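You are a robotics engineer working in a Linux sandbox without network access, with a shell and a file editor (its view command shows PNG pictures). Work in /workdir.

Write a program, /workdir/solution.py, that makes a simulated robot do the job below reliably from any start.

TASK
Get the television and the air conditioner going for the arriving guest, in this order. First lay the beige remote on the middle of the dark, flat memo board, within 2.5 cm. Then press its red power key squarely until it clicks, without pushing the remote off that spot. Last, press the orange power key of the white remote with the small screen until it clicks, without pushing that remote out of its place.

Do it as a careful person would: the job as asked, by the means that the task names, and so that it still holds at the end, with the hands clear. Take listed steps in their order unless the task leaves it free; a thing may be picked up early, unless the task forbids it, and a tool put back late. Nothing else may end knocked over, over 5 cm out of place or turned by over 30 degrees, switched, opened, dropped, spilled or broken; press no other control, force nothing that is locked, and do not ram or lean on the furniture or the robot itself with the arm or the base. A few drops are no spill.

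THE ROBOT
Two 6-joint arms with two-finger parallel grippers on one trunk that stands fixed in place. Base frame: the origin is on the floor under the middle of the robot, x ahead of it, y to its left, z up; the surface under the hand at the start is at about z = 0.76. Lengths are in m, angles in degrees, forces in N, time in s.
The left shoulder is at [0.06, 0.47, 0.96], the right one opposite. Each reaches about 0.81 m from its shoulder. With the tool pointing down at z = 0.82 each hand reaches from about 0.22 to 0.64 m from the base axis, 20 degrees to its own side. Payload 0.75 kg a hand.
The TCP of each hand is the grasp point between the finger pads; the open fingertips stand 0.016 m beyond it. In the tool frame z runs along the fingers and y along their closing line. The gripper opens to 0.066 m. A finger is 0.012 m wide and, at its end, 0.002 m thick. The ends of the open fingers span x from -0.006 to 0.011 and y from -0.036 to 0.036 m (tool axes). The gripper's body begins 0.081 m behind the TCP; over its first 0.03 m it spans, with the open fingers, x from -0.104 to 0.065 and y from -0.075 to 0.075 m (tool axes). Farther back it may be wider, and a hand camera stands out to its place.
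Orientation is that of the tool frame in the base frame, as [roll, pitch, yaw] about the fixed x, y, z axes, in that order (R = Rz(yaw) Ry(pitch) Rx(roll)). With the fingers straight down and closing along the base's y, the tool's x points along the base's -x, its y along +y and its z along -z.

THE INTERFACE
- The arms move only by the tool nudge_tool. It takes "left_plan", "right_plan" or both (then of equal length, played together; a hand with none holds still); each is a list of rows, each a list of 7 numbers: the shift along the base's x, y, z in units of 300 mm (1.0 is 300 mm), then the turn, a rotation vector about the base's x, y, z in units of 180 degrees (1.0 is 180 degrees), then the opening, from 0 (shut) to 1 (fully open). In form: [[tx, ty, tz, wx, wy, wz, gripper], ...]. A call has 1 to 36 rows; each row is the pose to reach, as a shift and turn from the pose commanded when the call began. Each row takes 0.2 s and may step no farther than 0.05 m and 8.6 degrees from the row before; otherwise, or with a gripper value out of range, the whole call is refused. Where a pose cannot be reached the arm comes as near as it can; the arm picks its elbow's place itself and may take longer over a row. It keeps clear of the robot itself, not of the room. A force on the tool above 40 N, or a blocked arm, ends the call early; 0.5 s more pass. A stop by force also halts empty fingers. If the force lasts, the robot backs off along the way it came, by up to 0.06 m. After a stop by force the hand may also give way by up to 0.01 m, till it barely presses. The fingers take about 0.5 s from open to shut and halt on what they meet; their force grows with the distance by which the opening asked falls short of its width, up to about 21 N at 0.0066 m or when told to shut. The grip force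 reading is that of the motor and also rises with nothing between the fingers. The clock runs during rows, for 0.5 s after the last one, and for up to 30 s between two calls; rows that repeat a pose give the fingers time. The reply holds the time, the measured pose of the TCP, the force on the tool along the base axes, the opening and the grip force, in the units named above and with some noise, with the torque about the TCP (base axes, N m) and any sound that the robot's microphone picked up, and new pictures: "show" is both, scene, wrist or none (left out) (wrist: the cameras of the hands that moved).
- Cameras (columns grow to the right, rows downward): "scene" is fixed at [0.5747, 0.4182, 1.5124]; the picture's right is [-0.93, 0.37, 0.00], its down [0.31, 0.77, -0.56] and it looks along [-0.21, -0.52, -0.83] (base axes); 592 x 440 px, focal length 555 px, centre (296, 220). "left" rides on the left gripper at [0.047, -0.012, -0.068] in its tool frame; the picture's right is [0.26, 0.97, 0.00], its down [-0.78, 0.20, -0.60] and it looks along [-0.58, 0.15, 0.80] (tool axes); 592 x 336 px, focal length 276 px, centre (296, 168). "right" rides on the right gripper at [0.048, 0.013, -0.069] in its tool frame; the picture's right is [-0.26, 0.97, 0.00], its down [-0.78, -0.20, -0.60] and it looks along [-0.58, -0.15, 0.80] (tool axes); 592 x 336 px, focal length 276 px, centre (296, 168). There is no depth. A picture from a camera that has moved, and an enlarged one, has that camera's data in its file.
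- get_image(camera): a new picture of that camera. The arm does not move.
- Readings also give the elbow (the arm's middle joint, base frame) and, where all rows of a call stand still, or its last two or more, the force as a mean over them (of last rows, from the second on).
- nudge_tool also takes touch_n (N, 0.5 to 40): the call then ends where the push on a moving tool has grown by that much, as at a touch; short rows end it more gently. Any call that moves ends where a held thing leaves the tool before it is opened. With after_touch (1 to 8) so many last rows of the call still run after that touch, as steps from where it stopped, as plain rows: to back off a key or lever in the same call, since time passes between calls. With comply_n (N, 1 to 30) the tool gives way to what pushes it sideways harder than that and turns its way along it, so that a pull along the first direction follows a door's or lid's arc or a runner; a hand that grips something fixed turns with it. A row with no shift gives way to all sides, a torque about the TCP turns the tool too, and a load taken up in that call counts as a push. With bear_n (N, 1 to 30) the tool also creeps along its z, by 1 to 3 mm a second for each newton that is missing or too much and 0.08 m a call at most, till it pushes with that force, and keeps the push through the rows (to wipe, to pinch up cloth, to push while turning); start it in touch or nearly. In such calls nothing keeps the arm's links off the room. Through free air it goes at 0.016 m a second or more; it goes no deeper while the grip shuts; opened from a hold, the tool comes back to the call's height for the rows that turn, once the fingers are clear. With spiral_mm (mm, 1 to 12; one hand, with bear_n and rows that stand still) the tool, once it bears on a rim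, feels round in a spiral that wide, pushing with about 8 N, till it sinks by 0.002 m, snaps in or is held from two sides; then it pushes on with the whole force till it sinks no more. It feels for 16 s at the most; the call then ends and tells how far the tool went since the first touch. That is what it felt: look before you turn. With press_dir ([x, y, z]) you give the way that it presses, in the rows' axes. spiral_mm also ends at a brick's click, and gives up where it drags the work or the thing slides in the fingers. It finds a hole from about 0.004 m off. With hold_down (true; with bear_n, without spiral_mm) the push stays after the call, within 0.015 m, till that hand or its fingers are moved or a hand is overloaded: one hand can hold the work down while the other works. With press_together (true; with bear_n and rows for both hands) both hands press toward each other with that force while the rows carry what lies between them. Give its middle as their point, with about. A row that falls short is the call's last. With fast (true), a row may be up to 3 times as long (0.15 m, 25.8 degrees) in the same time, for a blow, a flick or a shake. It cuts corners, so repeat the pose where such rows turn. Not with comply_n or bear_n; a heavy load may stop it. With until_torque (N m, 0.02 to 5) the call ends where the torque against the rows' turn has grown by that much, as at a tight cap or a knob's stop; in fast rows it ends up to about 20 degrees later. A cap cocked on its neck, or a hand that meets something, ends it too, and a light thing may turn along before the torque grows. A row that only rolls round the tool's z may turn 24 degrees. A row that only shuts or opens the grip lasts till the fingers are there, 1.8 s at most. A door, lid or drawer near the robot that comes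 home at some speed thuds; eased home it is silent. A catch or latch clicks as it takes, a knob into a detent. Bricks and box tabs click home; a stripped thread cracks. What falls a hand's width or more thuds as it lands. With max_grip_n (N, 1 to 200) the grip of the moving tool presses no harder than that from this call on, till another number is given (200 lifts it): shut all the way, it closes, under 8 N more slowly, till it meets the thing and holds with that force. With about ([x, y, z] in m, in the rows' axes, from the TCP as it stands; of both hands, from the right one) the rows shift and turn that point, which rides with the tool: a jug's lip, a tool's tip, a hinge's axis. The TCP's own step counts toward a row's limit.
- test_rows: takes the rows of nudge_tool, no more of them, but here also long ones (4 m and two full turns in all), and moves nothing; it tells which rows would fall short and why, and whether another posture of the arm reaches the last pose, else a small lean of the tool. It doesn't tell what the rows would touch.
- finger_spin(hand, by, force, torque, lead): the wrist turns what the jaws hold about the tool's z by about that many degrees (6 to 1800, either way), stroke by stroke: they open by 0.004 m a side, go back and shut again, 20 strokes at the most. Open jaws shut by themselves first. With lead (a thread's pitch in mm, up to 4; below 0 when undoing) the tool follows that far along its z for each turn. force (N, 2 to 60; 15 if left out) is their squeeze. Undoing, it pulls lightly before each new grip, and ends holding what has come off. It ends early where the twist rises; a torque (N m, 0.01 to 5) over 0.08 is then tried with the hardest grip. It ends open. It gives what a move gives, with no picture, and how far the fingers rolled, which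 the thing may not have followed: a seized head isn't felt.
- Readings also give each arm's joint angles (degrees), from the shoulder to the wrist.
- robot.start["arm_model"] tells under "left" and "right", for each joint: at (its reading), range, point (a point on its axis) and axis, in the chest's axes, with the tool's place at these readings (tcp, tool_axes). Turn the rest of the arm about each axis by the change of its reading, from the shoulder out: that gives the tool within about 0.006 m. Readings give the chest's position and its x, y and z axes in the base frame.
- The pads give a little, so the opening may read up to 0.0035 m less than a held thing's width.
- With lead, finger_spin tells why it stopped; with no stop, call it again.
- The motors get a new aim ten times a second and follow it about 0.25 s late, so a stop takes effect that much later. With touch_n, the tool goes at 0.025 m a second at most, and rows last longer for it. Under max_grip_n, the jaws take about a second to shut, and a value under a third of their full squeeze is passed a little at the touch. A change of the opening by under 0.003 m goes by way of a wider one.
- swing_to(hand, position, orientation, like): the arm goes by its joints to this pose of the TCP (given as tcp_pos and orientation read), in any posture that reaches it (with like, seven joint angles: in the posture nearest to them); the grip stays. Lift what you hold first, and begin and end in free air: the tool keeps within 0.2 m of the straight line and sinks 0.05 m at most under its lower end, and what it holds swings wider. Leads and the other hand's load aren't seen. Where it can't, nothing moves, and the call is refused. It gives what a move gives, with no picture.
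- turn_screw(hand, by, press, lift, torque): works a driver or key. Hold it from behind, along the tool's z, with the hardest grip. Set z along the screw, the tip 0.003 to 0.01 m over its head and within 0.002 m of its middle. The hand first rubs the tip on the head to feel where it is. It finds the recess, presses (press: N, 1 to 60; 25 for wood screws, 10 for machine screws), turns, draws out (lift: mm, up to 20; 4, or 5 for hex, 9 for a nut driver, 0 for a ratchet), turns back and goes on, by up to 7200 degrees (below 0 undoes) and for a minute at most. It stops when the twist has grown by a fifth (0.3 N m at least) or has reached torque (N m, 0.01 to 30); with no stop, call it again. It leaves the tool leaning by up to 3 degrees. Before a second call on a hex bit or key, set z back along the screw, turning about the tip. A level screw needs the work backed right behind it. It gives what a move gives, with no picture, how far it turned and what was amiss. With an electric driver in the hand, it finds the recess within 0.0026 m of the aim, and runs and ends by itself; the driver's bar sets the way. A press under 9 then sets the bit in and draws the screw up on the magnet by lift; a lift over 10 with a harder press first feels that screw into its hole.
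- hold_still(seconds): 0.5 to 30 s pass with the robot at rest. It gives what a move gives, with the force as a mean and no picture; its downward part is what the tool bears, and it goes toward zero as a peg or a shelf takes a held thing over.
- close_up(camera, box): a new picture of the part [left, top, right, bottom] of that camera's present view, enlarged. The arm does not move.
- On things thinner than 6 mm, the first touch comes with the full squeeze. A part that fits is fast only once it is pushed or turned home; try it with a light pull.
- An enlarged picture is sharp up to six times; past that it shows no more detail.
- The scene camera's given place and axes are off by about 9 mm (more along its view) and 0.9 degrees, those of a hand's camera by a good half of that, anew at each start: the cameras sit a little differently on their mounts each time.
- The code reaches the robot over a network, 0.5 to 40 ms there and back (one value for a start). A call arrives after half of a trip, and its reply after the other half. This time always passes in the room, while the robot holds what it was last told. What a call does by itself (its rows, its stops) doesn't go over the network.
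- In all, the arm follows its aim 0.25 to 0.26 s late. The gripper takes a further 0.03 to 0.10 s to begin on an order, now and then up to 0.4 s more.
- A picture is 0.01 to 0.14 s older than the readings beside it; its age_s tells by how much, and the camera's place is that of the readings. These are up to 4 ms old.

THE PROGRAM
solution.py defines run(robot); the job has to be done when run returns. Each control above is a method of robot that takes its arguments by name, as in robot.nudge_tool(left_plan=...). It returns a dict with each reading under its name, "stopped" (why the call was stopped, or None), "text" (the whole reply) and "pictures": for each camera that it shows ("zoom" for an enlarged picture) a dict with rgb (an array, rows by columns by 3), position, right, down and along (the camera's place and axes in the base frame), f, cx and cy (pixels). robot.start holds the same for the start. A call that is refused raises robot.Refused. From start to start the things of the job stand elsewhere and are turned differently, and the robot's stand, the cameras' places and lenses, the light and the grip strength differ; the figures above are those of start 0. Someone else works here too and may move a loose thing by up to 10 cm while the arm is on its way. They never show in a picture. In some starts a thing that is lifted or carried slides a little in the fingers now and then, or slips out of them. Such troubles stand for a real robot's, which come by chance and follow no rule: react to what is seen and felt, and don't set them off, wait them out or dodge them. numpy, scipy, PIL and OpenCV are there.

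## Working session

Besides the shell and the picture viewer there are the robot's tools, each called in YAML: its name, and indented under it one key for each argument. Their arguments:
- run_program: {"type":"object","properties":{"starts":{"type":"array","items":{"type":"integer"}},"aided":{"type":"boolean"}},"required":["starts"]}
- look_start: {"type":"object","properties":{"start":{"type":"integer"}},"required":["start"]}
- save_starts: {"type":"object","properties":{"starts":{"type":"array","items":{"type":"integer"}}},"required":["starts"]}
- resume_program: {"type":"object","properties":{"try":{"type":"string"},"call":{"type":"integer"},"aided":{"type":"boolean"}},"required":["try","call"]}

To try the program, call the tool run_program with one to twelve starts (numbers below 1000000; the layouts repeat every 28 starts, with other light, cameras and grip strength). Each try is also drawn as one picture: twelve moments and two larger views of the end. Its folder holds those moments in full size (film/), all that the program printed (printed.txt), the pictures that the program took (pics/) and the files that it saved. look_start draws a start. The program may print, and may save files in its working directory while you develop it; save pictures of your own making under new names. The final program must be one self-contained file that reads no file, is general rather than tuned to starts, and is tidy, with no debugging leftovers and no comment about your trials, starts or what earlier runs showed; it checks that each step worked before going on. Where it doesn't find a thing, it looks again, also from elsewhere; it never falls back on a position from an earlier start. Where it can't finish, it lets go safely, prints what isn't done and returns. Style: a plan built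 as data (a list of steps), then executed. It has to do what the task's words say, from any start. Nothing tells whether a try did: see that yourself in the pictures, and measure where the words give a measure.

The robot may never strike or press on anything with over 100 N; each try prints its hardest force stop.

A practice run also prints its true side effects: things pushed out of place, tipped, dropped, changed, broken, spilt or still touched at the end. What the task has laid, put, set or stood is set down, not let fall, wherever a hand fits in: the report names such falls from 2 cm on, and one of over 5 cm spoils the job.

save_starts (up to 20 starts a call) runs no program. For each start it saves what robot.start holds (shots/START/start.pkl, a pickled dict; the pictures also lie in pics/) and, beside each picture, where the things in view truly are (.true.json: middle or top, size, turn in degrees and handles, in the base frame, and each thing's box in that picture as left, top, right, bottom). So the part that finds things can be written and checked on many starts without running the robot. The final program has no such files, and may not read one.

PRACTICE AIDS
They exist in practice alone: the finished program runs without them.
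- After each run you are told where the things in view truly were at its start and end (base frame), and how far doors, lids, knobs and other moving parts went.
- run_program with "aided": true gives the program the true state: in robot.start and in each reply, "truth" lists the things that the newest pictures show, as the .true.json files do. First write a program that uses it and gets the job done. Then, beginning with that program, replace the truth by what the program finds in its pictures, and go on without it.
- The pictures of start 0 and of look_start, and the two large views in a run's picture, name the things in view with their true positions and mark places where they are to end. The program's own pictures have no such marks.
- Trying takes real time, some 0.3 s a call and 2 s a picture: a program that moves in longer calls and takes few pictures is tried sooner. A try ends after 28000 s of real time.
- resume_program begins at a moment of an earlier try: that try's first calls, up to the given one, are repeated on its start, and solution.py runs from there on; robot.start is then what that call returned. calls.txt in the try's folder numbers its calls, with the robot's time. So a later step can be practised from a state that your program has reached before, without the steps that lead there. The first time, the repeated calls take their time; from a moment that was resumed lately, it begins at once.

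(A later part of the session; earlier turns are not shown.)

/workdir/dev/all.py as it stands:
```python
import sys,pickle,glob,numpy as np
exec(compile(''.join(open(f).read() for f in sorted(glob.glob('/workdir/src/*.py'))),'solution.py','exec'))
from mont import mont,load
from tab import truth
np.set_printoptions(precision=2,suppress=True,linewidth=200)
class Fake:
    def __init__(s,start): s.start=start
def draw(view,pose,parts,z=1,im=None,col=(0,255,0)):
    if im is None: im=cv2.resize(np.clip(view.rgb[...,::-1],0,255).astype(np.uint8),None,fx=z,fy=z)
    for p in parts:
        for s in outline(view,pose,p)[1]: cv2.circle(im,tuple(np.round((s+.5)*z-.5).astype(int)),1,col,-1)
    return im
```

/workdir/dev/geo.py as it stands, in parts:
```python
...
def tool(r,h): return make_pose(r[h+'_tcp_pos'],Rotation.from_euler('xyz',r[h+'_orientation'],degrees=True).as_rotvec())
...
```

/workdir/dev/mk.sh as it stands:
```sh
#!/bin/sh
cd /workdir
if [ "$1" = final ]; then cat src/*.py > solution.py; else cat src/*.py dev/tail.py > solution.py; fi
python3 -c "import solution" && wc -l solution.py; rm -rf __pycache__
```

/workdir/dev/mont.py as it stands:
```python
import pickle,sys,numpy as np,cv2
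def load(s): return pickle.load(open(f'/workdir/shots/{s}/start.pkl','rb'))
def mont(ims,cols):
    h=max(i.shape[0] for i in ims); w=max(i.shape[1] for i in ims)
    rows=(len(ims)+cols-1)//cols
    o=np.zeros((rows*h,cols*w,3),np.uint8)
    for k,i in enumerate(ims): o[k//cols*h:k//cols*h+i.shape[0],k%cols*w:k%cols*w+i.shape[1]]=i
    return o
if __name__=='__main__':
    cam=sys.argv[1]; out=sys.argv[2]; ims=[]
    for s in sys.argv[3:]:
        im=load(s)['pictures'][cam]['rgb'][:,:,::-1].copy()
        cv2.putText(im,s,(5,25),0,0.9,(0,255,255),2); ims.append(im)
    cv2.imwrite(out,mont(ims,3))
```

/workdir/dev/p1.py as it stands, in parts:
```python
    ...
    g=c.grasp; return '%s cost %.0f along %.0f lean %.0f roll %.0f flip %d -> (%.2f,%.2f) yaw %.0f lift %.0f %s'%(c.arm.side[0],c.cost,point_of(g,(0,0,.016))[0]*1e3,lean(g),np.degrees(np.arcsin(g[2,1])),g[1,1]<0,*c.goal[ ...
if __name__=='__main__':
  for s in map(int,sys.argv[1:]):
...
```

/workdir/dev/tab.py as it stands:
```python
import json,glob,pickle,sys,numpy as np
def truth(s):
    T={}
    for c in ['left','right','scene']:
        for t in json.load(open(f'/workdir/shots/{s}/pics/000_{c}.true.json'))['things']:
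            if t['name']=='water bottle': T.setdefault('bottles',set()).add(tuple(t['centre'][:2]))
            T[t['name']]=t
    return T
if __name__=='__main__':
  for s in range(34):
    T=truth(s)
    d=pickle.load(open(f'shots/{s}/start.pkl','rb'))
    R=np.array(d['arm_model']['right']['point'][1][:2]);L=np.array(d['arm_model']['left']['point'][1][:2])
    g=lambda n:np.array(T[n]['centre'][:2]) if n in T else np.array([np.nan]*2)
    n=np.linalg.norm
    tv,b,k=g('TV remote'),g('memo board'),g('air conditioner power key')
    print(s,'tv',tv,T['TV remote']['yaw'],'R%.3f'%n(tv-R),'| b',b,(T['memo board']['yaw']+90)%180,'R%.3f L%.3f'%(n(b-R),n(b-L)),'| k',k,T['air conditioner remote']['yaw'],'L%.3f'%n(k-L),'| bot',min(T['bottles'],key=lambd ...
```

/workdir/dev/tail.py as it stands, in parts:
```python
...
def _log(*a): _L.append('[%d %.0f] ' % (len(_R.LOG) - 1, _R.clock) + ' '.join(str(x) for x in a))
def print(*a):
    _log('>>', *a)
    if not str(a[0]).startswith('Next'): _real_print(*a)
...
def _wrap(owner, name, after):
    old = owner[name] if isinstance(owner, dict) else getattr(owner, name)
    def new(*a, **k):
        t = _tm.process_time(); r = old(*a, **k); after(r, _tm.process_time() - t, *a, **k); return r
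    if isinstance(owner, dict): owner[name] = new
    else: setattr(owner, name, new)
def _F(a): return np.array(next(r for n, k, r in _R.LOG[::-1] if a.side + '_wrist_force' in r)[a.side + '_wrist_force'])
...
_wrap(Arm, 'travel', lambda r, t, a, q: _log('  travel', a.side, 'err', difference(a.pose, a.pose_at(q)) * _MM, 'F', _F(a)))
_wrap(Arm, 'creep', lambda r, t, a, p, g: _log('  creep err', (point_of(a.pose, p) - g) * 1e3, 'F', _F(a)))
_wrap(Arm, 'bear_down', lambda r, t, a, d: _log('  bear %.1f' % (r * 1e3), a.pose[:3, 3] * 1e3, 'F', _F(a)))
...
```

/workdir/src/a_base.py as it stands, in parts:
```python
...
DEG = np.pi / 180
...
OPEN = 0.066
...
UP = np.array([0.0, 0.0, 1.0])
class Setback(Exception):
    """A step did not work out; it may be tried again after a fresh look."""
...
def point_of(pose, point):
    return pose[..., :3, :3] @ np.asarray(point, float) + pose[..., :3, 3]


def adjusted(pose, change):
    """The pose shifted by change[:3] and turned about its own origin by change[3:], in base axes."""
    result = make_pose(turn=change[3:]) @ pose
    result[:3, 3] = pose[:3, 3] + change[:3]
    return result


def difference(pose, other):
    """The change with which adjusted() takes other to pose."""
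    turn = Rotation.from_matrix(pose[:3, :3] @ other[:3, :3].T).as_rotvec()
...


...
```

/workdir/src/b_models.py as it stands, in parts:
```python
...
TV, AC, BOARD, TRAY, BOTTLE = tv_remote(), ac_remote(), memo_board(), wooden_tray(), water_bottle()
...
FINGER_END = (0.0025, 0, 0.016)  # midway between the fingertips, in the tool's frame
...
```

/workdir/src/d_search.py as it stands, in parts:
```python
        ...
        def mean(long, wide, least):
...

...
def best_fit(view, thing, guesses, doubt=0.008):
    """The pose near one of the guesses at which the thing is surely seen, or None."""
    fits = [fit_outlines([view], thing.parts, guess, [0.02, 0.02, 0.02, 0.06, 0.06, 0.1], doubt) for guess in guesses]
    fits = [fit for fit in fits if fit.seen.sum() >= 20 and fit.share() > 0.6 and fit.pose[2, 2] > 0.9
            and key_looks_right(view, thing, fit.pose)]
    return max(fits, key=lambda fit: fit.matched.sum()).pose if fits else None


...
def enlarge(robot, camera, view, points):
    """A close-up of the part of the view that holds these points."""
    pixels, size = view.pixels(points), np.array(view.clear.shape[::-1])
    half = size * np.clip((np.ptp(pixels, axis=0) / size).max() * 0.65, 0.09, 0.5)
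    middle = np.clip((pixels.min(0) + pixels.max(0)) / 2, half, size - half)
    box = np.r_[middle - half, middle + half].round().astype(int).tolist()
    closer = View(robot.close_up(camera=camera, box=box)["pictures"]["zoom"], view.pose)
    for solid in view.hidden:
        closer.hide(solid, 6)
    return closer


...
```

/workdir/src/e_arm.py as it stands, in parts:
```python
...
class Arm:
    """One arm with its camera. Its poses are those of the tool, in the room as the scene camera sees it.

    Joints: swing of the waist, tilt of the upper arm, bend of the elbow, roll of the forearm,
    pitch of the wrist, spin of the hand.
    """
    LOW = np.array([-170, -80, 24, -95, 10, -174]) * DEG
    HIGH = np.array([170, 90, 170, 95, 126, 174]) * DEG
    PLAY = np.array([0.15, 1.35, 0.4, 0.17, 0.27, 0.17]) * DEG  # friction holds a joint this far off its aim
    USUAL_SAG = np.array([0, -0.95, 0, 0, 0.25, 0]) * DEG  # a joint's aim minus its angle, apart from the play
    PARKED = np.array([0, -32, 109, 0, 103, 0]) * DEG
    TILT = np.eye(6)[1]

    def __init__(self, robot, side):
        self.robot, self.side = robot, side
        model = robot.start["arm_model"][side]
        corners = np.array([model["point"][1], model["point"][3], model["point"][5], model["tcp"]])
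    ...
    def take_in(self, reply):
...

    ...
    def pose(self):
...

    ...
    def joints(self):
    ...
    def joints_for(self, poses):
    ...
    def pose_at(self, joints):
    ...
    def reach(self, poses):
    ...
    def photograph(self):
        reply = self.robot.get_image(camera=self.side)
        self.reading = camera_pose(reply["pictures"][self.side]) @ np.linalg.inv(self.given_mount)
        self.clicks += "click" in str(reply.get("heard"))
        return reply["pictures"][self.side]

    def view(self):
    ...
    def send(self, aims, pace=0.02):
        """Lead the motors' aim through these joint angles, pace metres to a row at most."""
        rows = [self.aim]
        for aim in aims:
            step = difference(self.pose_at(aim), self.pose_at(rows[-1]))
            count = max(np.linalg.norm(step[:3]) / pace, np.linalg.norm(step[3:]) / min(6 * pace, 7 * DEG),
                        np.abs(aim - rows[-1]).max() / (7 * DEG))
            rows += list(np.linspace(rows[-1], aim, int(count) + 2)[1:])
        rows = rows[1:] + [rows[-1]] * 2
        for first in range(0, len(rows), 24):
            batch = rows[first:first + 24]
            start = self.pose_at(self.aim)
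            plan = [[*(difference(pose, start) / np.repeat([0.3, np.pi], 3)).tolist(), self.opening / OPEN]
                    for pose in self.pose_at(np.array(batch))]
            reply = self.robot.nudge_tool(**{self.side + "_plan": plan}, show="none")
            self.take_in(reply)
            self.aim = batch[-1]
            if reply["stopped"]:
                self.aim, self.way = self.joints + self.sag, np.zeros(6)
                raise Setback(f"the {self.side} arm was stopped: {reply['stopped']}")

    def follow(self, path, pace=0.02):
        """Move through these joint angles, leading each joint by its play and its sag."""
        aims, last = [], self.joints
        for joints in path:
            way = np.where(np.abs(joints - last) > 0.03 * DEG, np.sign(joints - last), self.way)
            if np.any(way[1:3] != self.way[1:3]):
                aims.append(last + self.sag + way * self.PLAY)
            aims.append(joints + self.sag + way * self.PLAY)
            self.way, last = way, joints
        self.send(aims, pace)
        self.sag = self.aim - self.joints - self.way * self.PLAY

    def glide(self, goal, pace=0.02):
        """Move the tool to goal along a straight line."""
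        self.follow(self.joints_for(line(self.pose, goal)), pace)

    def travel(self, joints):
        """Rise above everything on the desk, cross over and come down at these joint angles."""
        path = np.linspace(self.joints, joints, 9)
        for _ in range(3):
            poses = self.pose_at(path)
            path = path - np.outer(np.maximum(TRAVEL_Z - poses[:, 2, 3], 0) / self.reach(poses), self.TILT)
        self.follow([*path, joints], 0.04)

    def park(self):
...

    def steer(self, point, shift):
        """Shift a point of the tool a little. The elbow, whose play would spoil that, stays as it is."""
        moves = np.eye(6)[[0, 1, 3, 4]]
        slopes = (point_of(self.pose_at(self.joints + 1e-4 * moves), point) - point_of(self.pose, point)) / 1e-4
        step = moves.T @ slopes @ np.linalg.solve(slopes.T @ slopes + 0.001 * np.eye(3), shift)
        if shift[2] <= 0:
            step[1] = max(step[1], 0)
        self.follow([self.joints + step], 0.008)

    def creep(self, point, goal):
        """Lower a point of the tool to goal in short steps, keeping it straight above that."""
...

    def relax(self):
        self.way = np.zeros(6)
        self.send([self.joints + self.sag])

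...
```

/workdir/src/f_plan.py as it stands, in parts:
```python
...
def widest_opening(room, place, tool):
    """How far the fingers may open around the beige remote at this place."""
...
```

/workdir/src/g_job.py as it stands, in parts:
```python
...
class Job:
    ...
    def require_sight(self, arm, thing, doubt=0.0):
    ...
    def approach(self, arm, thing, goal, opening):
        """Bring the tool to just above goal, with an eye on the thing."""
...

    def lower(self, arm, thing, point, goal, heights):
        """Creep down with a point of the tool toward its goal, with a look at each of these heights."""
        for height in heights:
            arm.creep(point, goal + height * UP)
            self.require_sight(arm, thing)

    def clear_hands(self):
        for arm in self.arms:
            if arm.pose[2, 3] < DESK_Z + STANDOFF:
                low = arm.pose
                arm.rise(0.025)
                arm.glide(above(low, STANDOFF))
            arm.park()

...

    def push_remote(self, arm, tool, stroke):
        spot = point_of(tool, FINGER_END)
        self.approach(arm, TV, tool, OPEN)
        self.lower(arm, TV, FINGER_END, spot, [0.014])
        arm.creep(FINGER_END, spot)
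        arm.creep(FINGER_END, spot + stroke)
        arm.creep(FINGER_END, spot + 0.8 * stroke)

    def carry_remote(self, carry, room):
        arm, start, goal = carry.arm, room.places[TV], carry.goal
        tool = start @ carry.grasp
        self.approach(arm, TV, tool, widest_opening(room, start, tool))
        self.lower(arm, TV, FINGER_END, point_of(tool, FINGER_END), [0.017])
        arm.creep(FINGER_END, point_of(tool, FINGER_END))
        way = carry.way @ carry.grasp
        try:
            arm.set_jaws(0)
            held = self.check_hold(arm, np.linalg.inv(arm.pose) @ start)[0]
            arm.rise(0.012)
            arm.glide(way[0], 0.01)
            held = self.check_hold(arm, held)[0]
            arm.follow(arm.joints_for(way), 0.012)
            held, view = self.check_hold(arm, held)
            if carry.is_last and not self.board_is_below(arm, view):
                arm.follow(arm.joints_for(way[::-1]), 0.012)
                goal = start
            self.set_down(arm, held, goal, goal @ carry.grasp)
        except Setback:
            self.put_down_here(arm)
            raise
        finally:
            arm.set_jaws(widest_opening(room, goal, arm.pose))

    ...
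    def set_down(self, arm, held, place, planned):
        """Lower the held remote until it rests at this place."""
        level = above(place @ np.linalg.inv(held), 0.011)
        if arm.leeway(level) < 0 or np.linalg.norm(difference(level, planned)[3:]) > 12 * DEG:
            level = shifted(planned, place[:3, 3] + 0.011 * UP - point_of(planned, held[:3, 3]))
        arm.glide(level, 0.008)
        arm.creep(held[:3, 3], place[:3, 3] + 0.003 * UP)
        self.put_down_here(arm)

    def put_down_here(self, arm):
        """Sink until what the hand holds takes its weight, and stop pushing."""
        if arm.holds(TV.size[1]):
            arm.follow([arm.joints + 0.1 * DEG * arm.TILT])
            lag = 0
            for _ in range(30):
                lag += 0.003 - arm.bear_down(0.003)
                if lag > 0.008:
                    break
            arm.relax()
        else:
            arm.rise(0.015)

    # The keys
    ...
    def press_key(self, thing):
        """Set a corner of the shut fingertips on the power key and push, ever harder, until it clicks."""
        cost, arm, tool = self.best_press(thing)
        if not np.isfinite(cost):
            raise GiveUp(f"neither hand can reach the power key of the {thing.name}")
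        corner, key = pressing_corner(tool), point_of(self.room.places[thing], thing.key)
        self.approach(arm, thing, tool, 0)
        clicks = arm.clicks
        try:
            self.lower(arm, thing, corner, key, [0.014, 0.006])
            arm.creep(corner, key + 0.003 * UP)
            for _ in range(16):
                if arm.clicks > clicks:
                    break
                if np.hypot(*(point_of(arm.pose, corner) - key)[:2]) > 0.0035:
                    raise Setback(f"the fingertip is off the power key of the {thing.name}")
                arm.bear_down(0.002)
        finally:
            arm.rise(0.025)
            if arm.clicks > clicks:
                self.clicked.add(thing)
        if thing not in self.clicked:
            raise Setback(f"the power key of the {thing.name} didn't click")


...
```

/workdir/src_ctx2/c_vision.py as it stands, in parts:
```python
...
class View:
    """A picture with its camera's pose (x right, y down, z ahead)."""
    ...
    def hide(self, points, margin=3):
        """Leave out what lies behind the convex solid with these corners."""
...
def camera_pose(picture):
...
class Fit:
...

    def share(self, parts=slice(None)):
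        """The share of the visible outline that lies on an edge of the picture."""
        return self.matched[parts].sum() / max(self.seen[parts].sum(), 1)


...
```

```bash
cd /workdir/dev && cat > v1.py <<'EOF'
from all import *
TH={t.name:t for t in (TV,AC,BOARD)}
def runlog(r): return pickle.load(open(glob.glob('/workdir/runs/%03d_*/log.pkl'%int(r))[0],'rb'))
def ev_view(LOG,e):
    pic=list(LOG[e['call']][2]['pictures'].values())[0]; v=View(pic,e['pose'])
    for h in e['hidden']: v.hide(h,4)
    return v
if __name__=='__main__':
    LOG,EV=runlog(sys.argv[1]); ims=[]
    for e in EV:
        if 'thing' in e and str(e['call']) in sys.argv[2:]:
            v=ev_view(LOG,e); im=draw(v,e['guesses'][len(e['guesses'])//2],TH[e['thing']].parts[:1],col=(255,0,0)); draw(v,e['fit'],TH[e['thing']].parts,im=im); cv2.putText(im,str(e['call']),(5,20),0,.7,(0,255,255),2); ims.append(im)
    cv2.imwrite('m1.png',mont(ims,min(len(ims),3)))
EOF
python3 v1.py 7 25 27 38 82 106 152
cat > j1.py <<'EOF'
from v1 import *
LOG,EV=runlog(sys.argv[1]); side=sys.argv[2]; a=Arm(Fake(LOG[0][2]),side); cmd=a.pose_at(a.aim); prev=None
a0,a1=map(int,sys.argv[3:5])
for i,(n,k,r) in enumerate(LOG):
    if n=='nudge_tool' and side+'_plan' in k:
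        cmd=adjusted(cmd,np.array(k[side+'_plan'][-1][:6])*np.repeat([.3,np.pi],3)); a.take_in(r); q=a.joints/DEG; aim=a.joints_for(cmd)/DEG
        if a0<=i<=a1: print(i,len(k[side+'_plan']),'daim',(aim-prev[1])[:5],'dq',(q-prev[0])[:5],'off',(aim-q)[:5],'dp',(a.pose[:3,3]-prev[2])*1e3,r.get('heard') or '')
        prev=q,aim,a.pose[:3,3]
EOF
python3 j1.py 7 right 135 155;python3 j1.py 7 left 165 189; python3 j1.py 7 right 85 97
```

```text
135 5 daim [ 0.22  0.23  3.68  0.51 -5.37] dq [ 0.08  0.68  2.64  0.4  -4.44] off [ 0.28 -0.66  0.59 -0.21 -0.29] dp [ -0.1   3.4 -19.7] 
137 5 daim [ 0.31  2.26 -1.52 -1.03 -2.47] dq [ 0.33  2.65 -1.51 -0.62 -2.  ] off [ 0.27 -1.05  0.58 -0.62 -0.77] dp [  4.2   7.1 -17.9] 
139 3 daim [-0.33  0.37  0.42 -0.06 -0.53] dq [ 0.02 -0.07  0.85 -0.28 -1.46] off [-0.08 -0.61  0.15 -0.4   0.17] dp [ 1.3  0.5 -3.2] 
140 3 daim [0.02 0.56 0.   0.02 0.8 ] dq [-0.05  0.48  0.1  -0.02  0.53] off [-0.   -0.54  0.05 -0.36  0.43] dp [-1.8 -3.  -5.9] 
141 3 daim [ 0.38  0.39 -0.    0.02 -1.16] dq [ 0.1   0.5  -0.07 -0.02 -0.33] off [ 0.28 -0.65  0.12 -0.32 -0.4 ] dp [-0.6  0.8 -4.7] 
142 3 daim [-0.01  0.01  0.   -0.01 -0.31] dq [-0.01  0.15 -0.07  0.08 -0.39] off [ 0.28 -0.79  0.19 -0.4  -0.31] dp [ 0.7  1.1 -1. ] 
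144 3 daim [-0.32  0.5   0.2  -0.08 -0.74] dq [-0.06  0.46  0.08 -0.02 -0.75] off [ 0.01 -0.76  0.31 -0.47 -0.31] dp [ 1.1  0.3 -4.9] 
145 3 daim [0.01 0.19 0.   0.01 0.02] dq [ 0.    0.04  0.05 -0.03 -0.38] off [ 0.03 -0.6   0.26 -0.43  0.1 ] dp [ 0.7  0.7 -0.4] 
146 3 daim [0.02 0.14 0.   0.01 0.88] dq [-0.02  0.4  -0.1  -0.01  1.01] off [ 0.07 -0.87  0.37 -0.4  -0.03] dp [-2.4 -3.3 -4.2] 
147 3 daim [ 0.35  0.03 -0.    0.01 -1.28] dq [ 0.15  0.07 -0.05  0.   -1.12] off [ 0.26 -0.91  0.42 -0.4  -0.18] dp [1.3 4.1 0.2] 
148 3 daim [-0.4  -0.    0.   -0.03  0.96] dq [-0.07  0.11 -0.06 -0.02  0.86] off [-0.06 -1.01  0.48 -0.4  -0.08] dp [-1.3 -2.8 -1.3] 
149 3 daim [-0.02  0.02  0.   -0.01 -1.  ] dq [-0.07 -0.04  0.24  0.01 -1.22] off [-0.01 -0.96  0.23 -0.43  0.14] dp [ 2.5  1.9 -0.3] 
150 3 daim [0.33 0.   0.   0.02 1.  ] dq [ 0.03  0.01  0.04 -0.05  0.77] off [ 0.29 -0.96  0.2  -0.37  0.37] dp [-1.9 -2.1 -0.7] 
151 3 daim [ 0.03  0.02  0.    0.   -0.92] dq [-0.01 -0.01  0.03  0.08 -0.33] off [ 0.32 -0.94  0.17 -0.44 -0.22] dp [0.5 0.9 0.1] click
153 10 daim [ 0.06 -5.24  0.18 -0.04  2.38] dq [ 0.18 -2.88 -0.06 -0.17  2.16] off [ 0.21 -3.3   0.41 -0.31  0.  ] dp [-0.8  0.9 29.3] 
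154 6 daim [ 0.01 -2.47  0.   -0.    1.58] dq [ 0.02 -2.62  0.31 -0.    1.11] off [ 0.2  -3.15  0.1  -0.31  0.47] dp [ 0.   0.2 25. ] 
155 7 daim [-0.04 -4.11 -3.99  0.49  9.29] dq [ 0.02 -4.08 -3.57  0.55  9.4 ] off [ 0.14 -3.18 -0.33 -0.37  0.36] dp [-9.2 -8.2 57.1] 
165 5 daim [ 0.48  0.16  4.21 -2.89 -6.2 ] dq [ 0.21  0.26  3.6  -2.75 -5.83] off [ 0.06 -0.49  0.5   0.38 -0.19] dp [ -3.2  -5.9 -19.4] 
167 5 daim [-0.45  3.03 -2.37  0.08 -1.5 ] dq [-0.15  3.01 -1.8   0.04 -1.41] off [-0.24 -0.47 -0.08  0.42 -0.27] dp [  5.3  -5.9 -18.8] 
169 3 daim [-0.12  0.6   0.04  0.06 -0.38] dq [-0.12  0.63 -0.19 -0.06 -0.52] off [-0.24 -0.5   0.15  0.54 -0.13] dp [ 0.2 -1.9 -4.8] 
170 3 daim [0.33 0.61 0.   0.01 0.01] dq [ 0.06  0.28  0.15 -0.14 -0.32] off [ 0.04 -0.17  0.    0.69  0.21] dp [-0.2  0.4 -3.4] 
171 3 daim [ 0.02  0.59  0.    0.01 -0.09] dq [0.   0.54 0.05 0.05 0.  ] off [ 0.05 -0.12 -0.05  0.65  0.12] dp [-1.2  1.2 -5.6] 
172 3 daim [ 0.    0.14  0.   -0.   -0.25] dq [ 0.04  0.42 -0.08  0.03  0.06] off [ 0.02 -0.4   0.03  0.62 -0.19] dp [-0.4  0.9 -3.7] 
173 3 daim [-0.34  0.02  0.   -0.02 -0.42] dq [ 0.01  0.32 -0.39 -0.1   0.08] off [-0.34 -0.71  0.42  0.7  -0.69] dp [ 0.7 -0.8 -1.1] 
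175 3 daim [-0.08  0.3   0.26  0.13 -0.8 ] dq [-0.16 -0.03  0.29  0.03 -1.37] off [-0.26 -0.39  0.39  0.8  -0.12] dp [ 1.6 -3.1 -0.6] 
176 3 daim [ 0.39  0.33 -0.    0.38  1.04] dq [ 0.12  0.39 -0.02  0.34  1.01] off [ 0.01 -0.44  0.41  0.83 -0.1 ] dp [-2.1  4.5 -4.2] 
177 3 daim [-0.42  0.04  0.   -0.38 -1.09] dq [-0.22  0.05  0.21  0.04 -1.07] off [-0.19 -0.46  0.2   0.41 -0.12] dp [ 0.6 -3.  -1.1] 
178 3 daim [0.36 0.   0.   0.02 0.7 ] dq [ 0.01  0.04 -0.07  0.05  0.63] off [ 0.16 -0.49  0.27  0.37 -0.04] dp [-1.3  1.4 -0.3] 
179 3 daim [ 0.04  0.01  0.    0.01 -0.93] dq [ 0.1   0.03  0.07 -0.05 -0.8 ] off [ 0.1  -0.51  0.2   0.43 -0.17] dp [ 2.3 -0.8 -0.3] 
180 3 daim [-0.34  0.   -0.   -0.01  0.82] dq [ 0.05  0.09 -0.09 -0.09  0.72] off [-0.29 -0.6   0.29  0.51 -0.07] dp [-1.6  1.5 -0.7] 
181 3 daim [-0.05  0.01  0.   -0.02 -0.91] dq [-0.06 -0.02  0.09  0.08 -0.68] off [-0.28 -0.57  0.2   0.41 -0.29] dp [ 1.3 -1.4  0. ] 
183 3 daim [0.  0.2 0.  0.  0. ] dq [-0.08 -0.01  0.06 -0.01 -0.25] off [-0.2  -0.35  0.14  0.42 -0.04] dp [-0.1 -1.  -0.1] 
184 3 daim [ 0.   0.2  0.  -0.  -0. ] dq [ 0.    0.24  0.05 -0.1  -0.07] off [-0.2  -0.39  0.1   0.52  0.03] dp [-0.7  0.2 -2.5] 
185 3 daim [-0.   0.2  0.   0.   0. ] dq [ 0.04  0.04  0.05 -0.02 -0.2 ] off [-0.24 -0.22  0.04  0.54  0.23] dp [ 0.4  0.1 -0.6] 
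186 3 daim [ 0.   0.2 -0.  -0.   0. ] dq [-0.04  0.2  -0.2   0.04  0.4 ] off [-0.2  -0.22  0.25  0.49 -0.18] dp [-0.8  0.3 -1.1] click
187 10 daim [-0.08 -5.69 -0.04 -0.08  2.58] dq [-0.06 -2.96 -0.09 -0.04  2.35] off [-0.22 -2.95  0.29  0.45  0.05] dp [-0.3 -0.7 28.3] click
188 6 daim [ 0.01 -2.64  0.    0.    1.78] dq [-0.03 -2.55  0.12 -0.13  1.93] off [-0.19 -3.04  0.17  0.59 -0.1 ] dp [-1.8  0.5 23.2] 
189 7 daim [ 0.53 -5.34 -2.61  0.52  8.44] dq [ 0.29 -5.51 -2.22  0.49  8.2 ] off [ 0.05 -2.86 -0.23  0.62  0.14] dp [-4.7  9.2 61.4] 
85 3 daim [ 0.06  0.13  0.82  0.44 -1.98] dq [ 0.04  0.2   0.84  0.43 -2.06] off [ 0.14 -1.38  1.95  0.15 -1.55] dp [ 1.5  2.4 -6.3] 
86 3 daim [-0.37  0.31  0.   -0.38 -0.22] dq [-0.13  0.16  0.17 -0.04 -0.4 ] off [-0.1  -1.22  1.78 -0.19 -1.36] dp [ 1.  -1.1 -2.5] 
87 3 daim [ 0.37  0.12  0.    0.01 -0.03] dq [-0.03 -0.06  0.55  0.07 -0.51] off [ 0.3  -1.04  1.23 -0.25 -0.88] dp [-0.5 -0.6 -2.1] 
88 3 daim [ 0.08  0.   -0.    0.39 -0.12] dq [ 0.28  0.21 -0.22 -0.07  0.16] off [ 0.1  -1.25  1.44  0.21 -1.17] dp [-1.7  1.8 -1. ] 
89 3 daim [-0.45 -0.    0.   -0.03 -0.18] dq [-0.26  0.26 -0.1   0.25 -0.18] off [-0.09 -1.51  1.54 -0.07 -1.16] dp [ 1.6 -1.  -1.8] 
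91 3 daim [ 0.4   0.05  1.06  0.12 -1.56] dq [ 0.1  -0.1   0.76  0.09 -1.18] off [ 0.21 -1.36  1.84 -0.04 -1.54] dp [-0.1  0.9 -3. ] 
92 3 daim [ 0.02  0.61  0.   -0.03 -0.38] dq [ 0.07  0.45  0.25 -0.03 -0.68] off [ 0.17 -1.2   1.59 -0.04 -1.24] dp [-0.5  0.1 -5.7] 
93 3 daim [-0.01  0.43 -0.   -0.02 -0.32] dq [ 0.02  0.28  0.09 -0.1  -0.29] off [ 0.14 -1.05  1.5   0.04 -1.26] dp [-0.2 -0.4 -3.3] 
94 3 daim [ 0.    0.16 -0.    0.01 -0.19] dq [ 0.05  0.35  0.17  0.07 -0.26] off [ 0.08 -1.25  1.33 -0.02 -1.2 ] dp [-1.3 -0.1 -4.1] 
95 3 daim [-0.37  0.   -0.    0.03 -0.33] dq [-0.02  0.06 -0.02 -0.01 -0.01] off [-0.26 -1.31  1.35  0.01 -1.52] dp [ 0.1 -0.2 -0.5] 
96 3 daim [-0.05 -0.    0.    0.04 -0.35] dq [-0.03 -0.    0.    0.05 -0.1 ] off [-0.28 -1.31  1.35 -0.   -1.77] dp [0.4 0.1 0. ] 
97 3 daim [-0.03 -0.    0.    0.03 -0.25] dq [-0.02 -0.04  0.08  0.06 -0.16] off [-0.3  -1.27  1.27 -0.03 -1.86] dp [0.3 0.1 0. ] 
```

View /workdir/dev/m1.png

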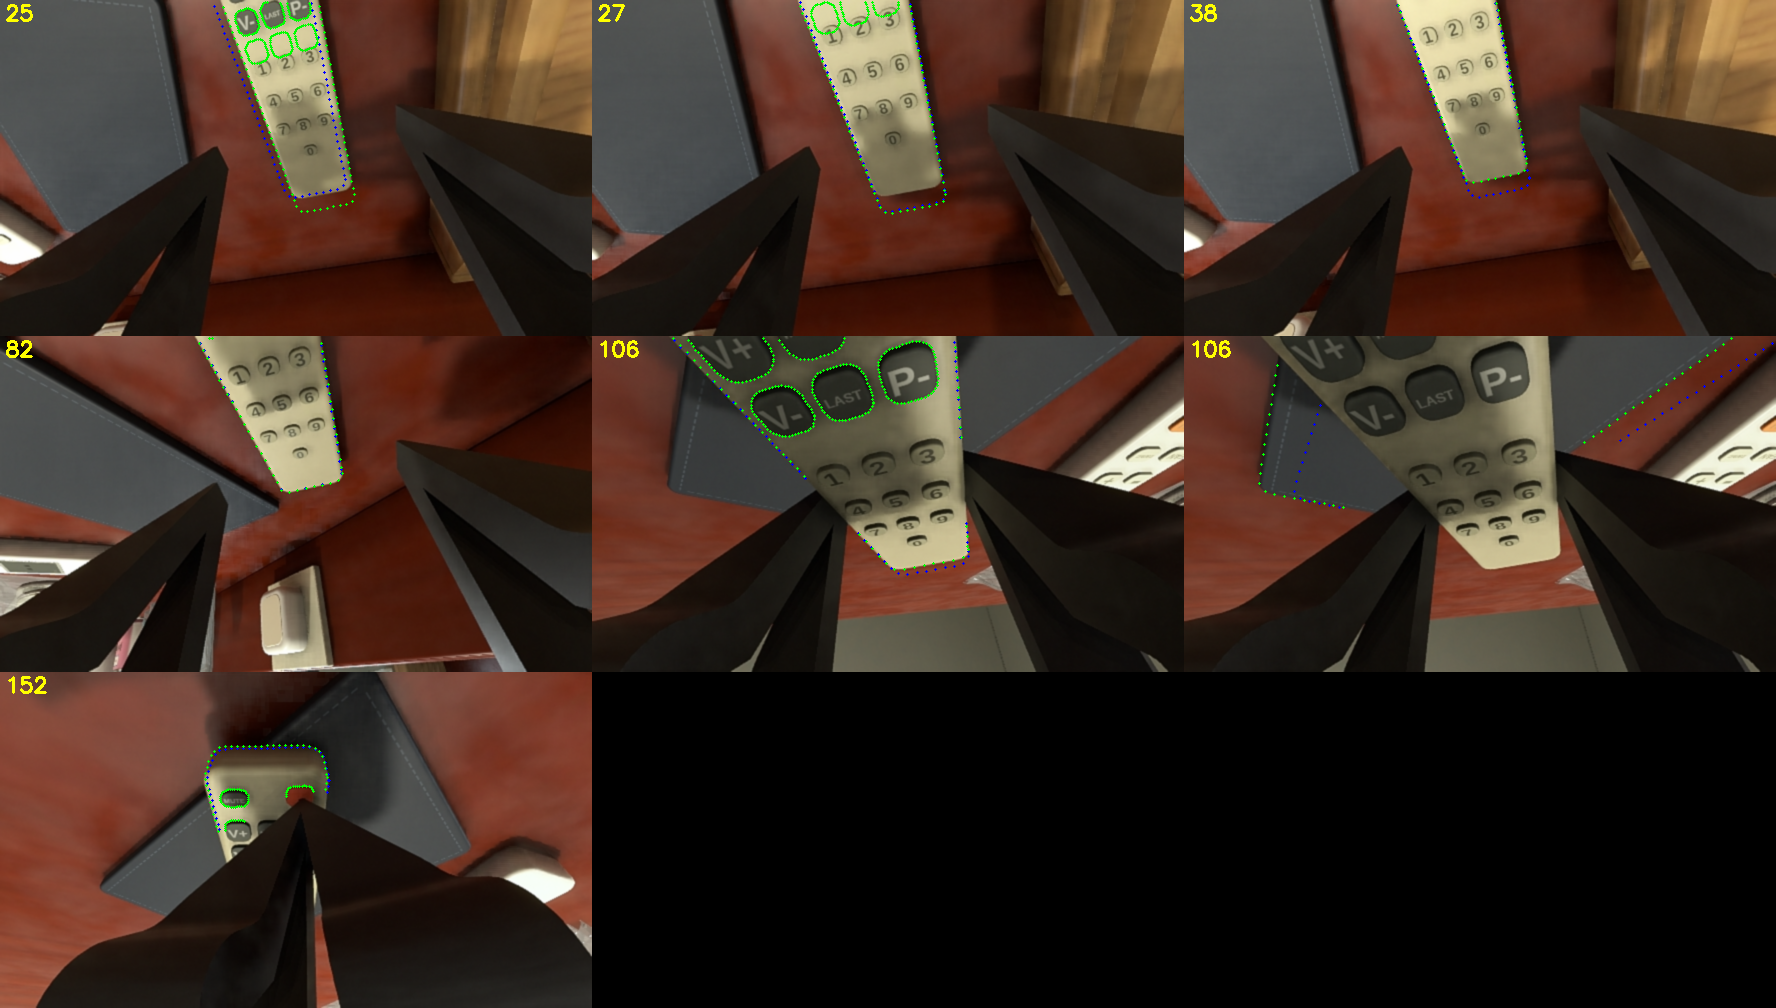

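```bash
cd /workdir/dev && cat > j2.py <<'EOF'
from v1 import *
LOG,EV=runlog(7)
np.set_printoptions(precision=3)
rs=[r for n,k,r in LOG[40:160] if n=='nudge_tool']
for key in ('left_tcp_pos','left_orientation','left_joint angles'):
    x=np.array([r[key] for r in rs]); x=np.where(x<-170,x+360,x); print(key,x.mean(0),x.std(0))
print([r['left_orientation'] for r in rs[:8]]); print([r['left_tcp_pos'] for r in rs[:8]])
a=Arm(Fake(LOG[0][2]),'right'); prev=None
for i,(n,k,r) in enumerate(LOG):
    if n=='nudge_tool' and 'right_plan' in k: a.take_in(r); prev=a.reading
    if n=='get_image' and k['camera']=='right':
        p=r['pictures']['right']; m=np.linalg.inv(prev)@camera_pose(p); d=difference(m,a.given_mount); print(i,d[:3]*1e3,d[3:]/DEG,list(r.keys()) if i<12 else '',p['position'] if i<12 else '',p['right'] if i<12 else '')
for i in range(139,152):
    if LOG[i][0]=='nudge_tool': r=LOG[i][2]; print(i,r['right_joint angles'],r['right_tcp_pos'],r['right_orientation'],r['right_elbow'])
EOF
python3 j2.py
```

```text
left_tcp_pos [0.182 0.468 1.09 ] [0. 0. 0.]
left_orientation [180.5     2.022 180.129] [0.    0.089 0.046]
left_joint angles [  0.2   -46.04    0.    121.      0.5   103.1     0.352] [0.    0.079 0.    0.    0.    0.    0.05 ]
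[[-179.5, 1.8, -179.8], [-179.5, 1.8, -179.8], [-179.5, 1.8, -179.8], [-179.5, 1.8, -179.8], [-179.5, 1.8, -179.8], [-179.5, 1.9, -179.8], [-179.5, 1.9, -179.8], [-179.5, 1.9, -179.8]]
[[0.1826, 0.468, 1.0892], [0.1826, 0.468, 1.0892], [0.1826, 0.468, 1.0892], [0.1826, 0.468, 1.0892], [0.1826, 0.468, 1.0892], [0.1825, 0.468, 1.0892], [0.1825, 0.468, 1.0892], [0.1825, 0.468, 1.0892]]
9 [0.33  0.553 0.201] [0.063 0.049 0.038] ['stopped', 'text', 'taken', 'truth', 'pictures'] [ 0.374 -0.14   1.063] [-0.516  0.856 -0.004]
10 [0.249 0.622 0.499] [0.065 0.049 0.025] ['stopped', 'text', 'taken', 'truth', 'pictures'] [ 0.374 -0.14   1.062] [-0.517  0.856 -0.004]
25 [-0.736  1.864  0.334] [0.035 0.108 0.043]   
27 [-0.53   2.032 -0.102] [0.044 0.06  0.103]   
38 [-0.346  2.093  0.19 ] [-0.007  0.087  0.054]   
40 [-0.444  1.802  0.095] [0.007 0.031 0.064]   
42 [-0.553  1.837  0.149] [-0.037  0.021  0.048]   
47 [-0.37   2.     0.093] [-0.02   0.083  0.014]   
52 [-0.693  1.892  0.183] [0.023 0.075 0.102]   
55 [-0.697  1.884 -0.026] [0.029 0.094 0.017]   
58 [-0.188  1.955  0.134] [0.052 0.014 0.085]   
80 [0.313 2.076 0.008] [-0.001  0.064  0.075]   
82 [-0.055  2.402 -0.327] [0.034 0.088 0.095]   
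84 [-0.033  1.675 -0.064] [-0.003  0.102  0.057]   
90 [ 0.088  2.196 -0.113] [0.028 0.059 0.035]   
99 [-0.036  2.297  0.064] [0.04  0.02  0.038]   
102 [ 0.099  1.727 -0.093] [0.047 0.035 0.093]   
106 [ 0.586  0.194 -0.219] [ 0.009 -0.001  0.102]   
134 [0.369 0.401 0.155] [0.053 0.044 0.046]   
136 [0.605 0.504 0.236] [-0.027 -0.025  0.031]   
138 [ 0.731  0.513 -0.141] [ 0.016 -0.014  0.057]   
143 [0.433 0.423 0.179] [0.044 0.012 0.072]   
152 [0.376 0.429 0.193] [ 0.029 -0.002  0.026]   
139 [49.1, 53.1, 0.0, 50.8, -2.3, 65.6, 5.1] [0.4608, -0.019, 0.8241] [-178.7, 10.7, -135.2] [0.2432, -0.2627, 1.0899]
140 [49.1, 53.6, 0.0, 50.9, -2.4, 66.1, 5.2] [0.459, -0.022, 0.8182] [-178.6, 9.6, -135.3] [0.2405, -0.2593, 1.0891]
141 [49.1, 54.1, 0.0, 50.9, -2.3, 65.8, 5.3] [0.4584, -0.0212, 0.8135] [-178.6, 9.5, -135.3] [0.2393, -0.2578, 1.0896]
142 [49.1, 54.2, 0.0, 50.8, -2.3, 65.4, 5.3] [0.4591, -0.0201, 0.8125] [-178.7, 9.8, -135.3] [0.2431, -0.2617, 1.0864]
144 [49.0, 54.7, 0.0, 50.8, -2.3, 64.7, 5.2] [0.4602, -0.0198, 0.8076] [-178.7, 10.0, -135.3] [0.2425, -0.2587, 1.0823]
145 [49.0, 54.8, 0.0, 50.8, -2.3, 64.3, 5.2] [0.4609, -0.0191, 0.8072] [-178.7, 10.3, -135.3] [0.2416, -0.2582, 1.0857]
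146 [49.0, 55.2, 0.0, 50.8, -2.3, 65.3, 5.4] [0.4585, -0.0224, 0.803] [-178.6, 9.0, -135.5] [0.2461, -0.2599, 1.0815]
147 [49.2, 55.2, 0.0, 50.8, -2.3, 64.1, 5.4] [0.4598, -0.0183, 0.8032] [-178.7, 10.1, -135.3] [0.245, -0.2589, 1.0816]
148 [49.1, 55.2, 0.0, 50.9, -2.3, 64.9, 5.4] [0.4585, -0.0211, 0.8019] [-178.6, 9.2, -135.4] [0.2434, -0.2562, 1.0824]
149 [49.0, 55.3, 0.0, 51.0, -2.3, 63.8, 5.4] [0.461, -0.0192, 0.8016] [-178.7, 10.2, -135.4] [0.2434, -0.2562, 1.0824]
150 [49.0, 55.3, 0.0, 51.0, -2.3, 64.6, 5.4] [0.4591, -0.0213, 0.8009] [-178.6, 9.4, -135.5] [0.2434, -0.2562, 1.0824]
151 [49.1, 55.3, 0.0, 51.0, -2.3, 64.2, 5.4] [0.4596, -0.0204, 0.801] [-178.7, 9.7, -135.5] [0.2434, -0.2562, 1.0824]
```

```bash
cd /workdir && python3 - <<'EOF'
p='/workdir/src/e_arm.py'; s=open(p).read()
s=s.replace("[0.15, 1.35, 0.4, 0.17, 0.27, 0.17]","[0.13, 1.3, 0.35, 0.17, 0.12, 0.17]")
s=s.replace('''        reply = self.robot.get_image(camera=self.side)
        self.reading = camera_pose(reply["pictures"][self.side]) @ np.linalg.inv(self.given_mount)
''','''        reply = self.robot.get_image(camera=self.side)
''')
s=s.replace('''        self.send(aims, pace)
        self.sag = self.aim - self.joints - self.way * self.PLAY
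''','''        self.send(aims, pace)
        self.learn_sag()

    def learn_sag(self):
        self.sag = self.aim - self.joints - self.way * self.PLAY
''')
s=s.replace('''        self.follow([*path, joints], 0.04)
''','''        self.follow(path, 0.04)
        if path[-1, 1] < joints[1]:
            self.follow([joints], 0.025)
''')
old=s[s.index("    def steer(self"):s.index("    def relax(self")]
s=s.replace(old,'''    def slopes(self, point):
        """How a point of the tool moves with each joint."""
        return (point_of(self.pose_at(self.joints + 1e-4 * np.eye(6)), point) - point_of(self.pose, point)) / 1e-4

    def steer(self, point, shift):
        """Shift a point of the tool a little, without the elbow and without turning the shoulder back.

        The play of these two would spoil the step.
        """
        slopes = self.slopes(point) * np.array([1, 1, 0, 1, 1, 0])[:, None]
        step = slopes @ np.linalg.solve(slopes.T @ slopes + 0.001 * np.eye(3), shift)
        step[1] = max(step[1], 0)
        self.follow([self.joints + step], 0.008)

    def landing_error(self, point, goal):
        """By how much a point of the tool would miss goal if the shoulder alone brought it down."""
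        down = self.slopes(point)[1]
        offset = goal - point_of(self.pose, point)
        return offset - down * offset[2] / down[2]

    def line_up(self, point, goal, height):
        """Come down to about this height, to a spot from which the shoulder alone takes a point to goal."""
        for _ in range(6):
            error, down = self.landing_error(point, goal), self.slopes(point)[1]
            spare = point_of(self.pose, point)[2] - goal[2] - height
            if spare < (0.002 if np.linalg.norm(error) < 0.0012 else -0.003):
                break
            self.steer(point, 0.9 * error - down / down[2] * np.clip(0.6 * spare, 0, 0.007))

    def bear_down(self, depth):
        """Lower the aim by the shoulder alone; the soft joints turn what the tool can't follow into a light push."""
        before = self.pose[2, 3]
        self.send([self.aim + self.TILT * depth / self.reach(self.pose)])
        return before - self.pose[2, 3]

    def sink(self, depth):
        """Go down by the shoulder alone, until that is done or something bears the tool."""
        floor, lag = self.pose[2, 3] - depth, 0
        while self.pose[2, 3] > floor + 0.0015 and lag < 0.008:
            step = np.clip(0.6 * (self.pose[2, 3] - floor), 0.002, 0.004)
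            lag += step - self.bear_down(step)

    def rise(self, height):
        """Go up by the shoulder alone, so that nothing drags or dips on the way."""
        self.way[1] = -1
        aim = self.joints + self.sag - self.PLAY - height / self.reach(self.pose)
        self.send([np.where(self.TILT, aim, self.aim)])
        self.learn_sag()

''')
open(p,'w').write(s)

p='/workdir/src/d_search.py'; s=open(p).read()
s=s.replace("return max(fits, key=lambda fit: fit.matched.sum()).pose if fits else None","return max(fits, key=Fit.merit).pose if fits else None")
open(p,'w').write(s)
p='/workdir/src/c_vision.py'; s=open(p).read()
s=s.replace('''    def share(self, parts=slice(None)):
        """The share of the visible outline that lies on an edge of the picture."""
        return self.matched[parts].sum() / max(self.seen[parts].sum(), 1)
''','''    def share(self):
        """The share of the visible outline that lies on an edge of the picture."""
        return self.matched.sum() / max(self.seen.sum(), 1)

    def merit(self):
        """Like share, but lower where little is in view."""
        return self.matched.sum() / (self.seen.sum() + 10)
''')
open(p,'w').write(s)

p='/workdir/src/g_job.py'; s=open(p).read()
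old=s[s.index("    def lower(self"):s.index("    def clear_hands")]
s=s.replace(old,'''    def take_aim(self, arm, thing, point, goal, height):
        """Hover at this height, sure by a last look that the shoulder alone brings a point of the tool to goal."""
        for spare in (0.006, 0.002, 0, 0):
            arm.line_up(point, goal, height + spare)
            self.require_sight(arm, thing)
            if np.linalg.norm(arm.landing_error(point, goal)) < 0.0015:
                return
        if np.linalg.norm(arm.landing_error(point, goal)) > 0.0025:
            raise Setback(f"the {arm.side} hand doesn't settle over the {thing.name}")

    def reach_beside(self, arm, tool, opening):
        """Bring the open fingers down at the sides of the beige remote."""
        spot = point_of(tool, FINGER_END)
        self.approach(arm, TV, tool, opening)
        self.take_aim(arm, TV, FINGER_END, spot + 0.005 * UP, 0.013)
        arm.sink(point_of(arm.pose, FINGER_END)[2] - spot[2])
        if point_of(arm.pose, FINGER_END)[2] > spot[2] + 0.005:
            raise Setback("the fingers don't get down beside the beige remote")

''')
old=s[s.index("    def push_remote"):s.index("        way = carry.way @")]
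s=s.replace(old,'''    def push_remote(self, arm, tool, stroke):
        self.reach_beside(arm, tool, OPEN)
        for share in (0.2, 0.4, 0.6, 0.8, 1, 0.85):
            goal = point_of(tool, FINGER_END) + share * stroke
            arm.steer(FINGER_END, goal - point_of(arm.pose, FINGER_END))

    def carry_remote(self, carry, room):
        arm, start, goal = carry.arm, room.places[TV], carry.goal
        self.reach_beside(arm, start @ carry.grasp, widest_opening(room, start, start @ carry.grasp))
''')
s=s.replace("            arm.rise(0.012)\n","            arm.rise(0.015)\n")
s=s.replace('''        arm.creep(held[:3, 3], place[:3, 3] + 0.003 * UP)
''','''        arm.line_up(held[:3, 3], place[:3, 3], 0.008)
''')
old=s[s.index("            lag = 0\n"):s.index("            arm.relax()")]
s=s.replace(old,"            arm.sink(0.1)\n")
old=s[s.index("            self.lower(arm, thing, corner"):s.index("                arm.bear_down(0.002)")]
s=s.replace(old,'''            self.take_aim(arm, thing, corner, key, 0.01)
            for _ in range(20):
                if arm.clicks > clicks:
                    break
                if np.linalg.norm(arm.landing_error(corner, key)) > 0.0035:
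                    raise Setback(f"the fingertip is off the power key of the {thing.name}")
''')
s=s.replace("arm.bear_down(0.002)","arm.bear_down(0.0025)")
open(p,'w').write(s)
p='/workdir/dev/tail.py'; s=open(p).read()
s=s.replace("_wrap(Arm, 'creep', lambda r, t, a, p, g: _log('  creep err', (point_of(a.pose, p) - g) * 1e3, 'F', _F(a)))","_wrap(Arm, 'line_up', lambda r, t, a, p, g, h: _log('  lineup', a.landing_error(p, g) * 1e3, 'h %.1f of %.0f' % ((point_of(a.pose, p) - g)[2] * 1e3, h * 1e3)))\n_wrap(Arm, 'steer', lambda r, t, a, p, g: _log('    steer', g * 1e3, point_of(a.pose, p) * 1e3))")
open(p,'w').write(s)
EOF
dev/mk.sh
```

```text
1454 solution.py
```

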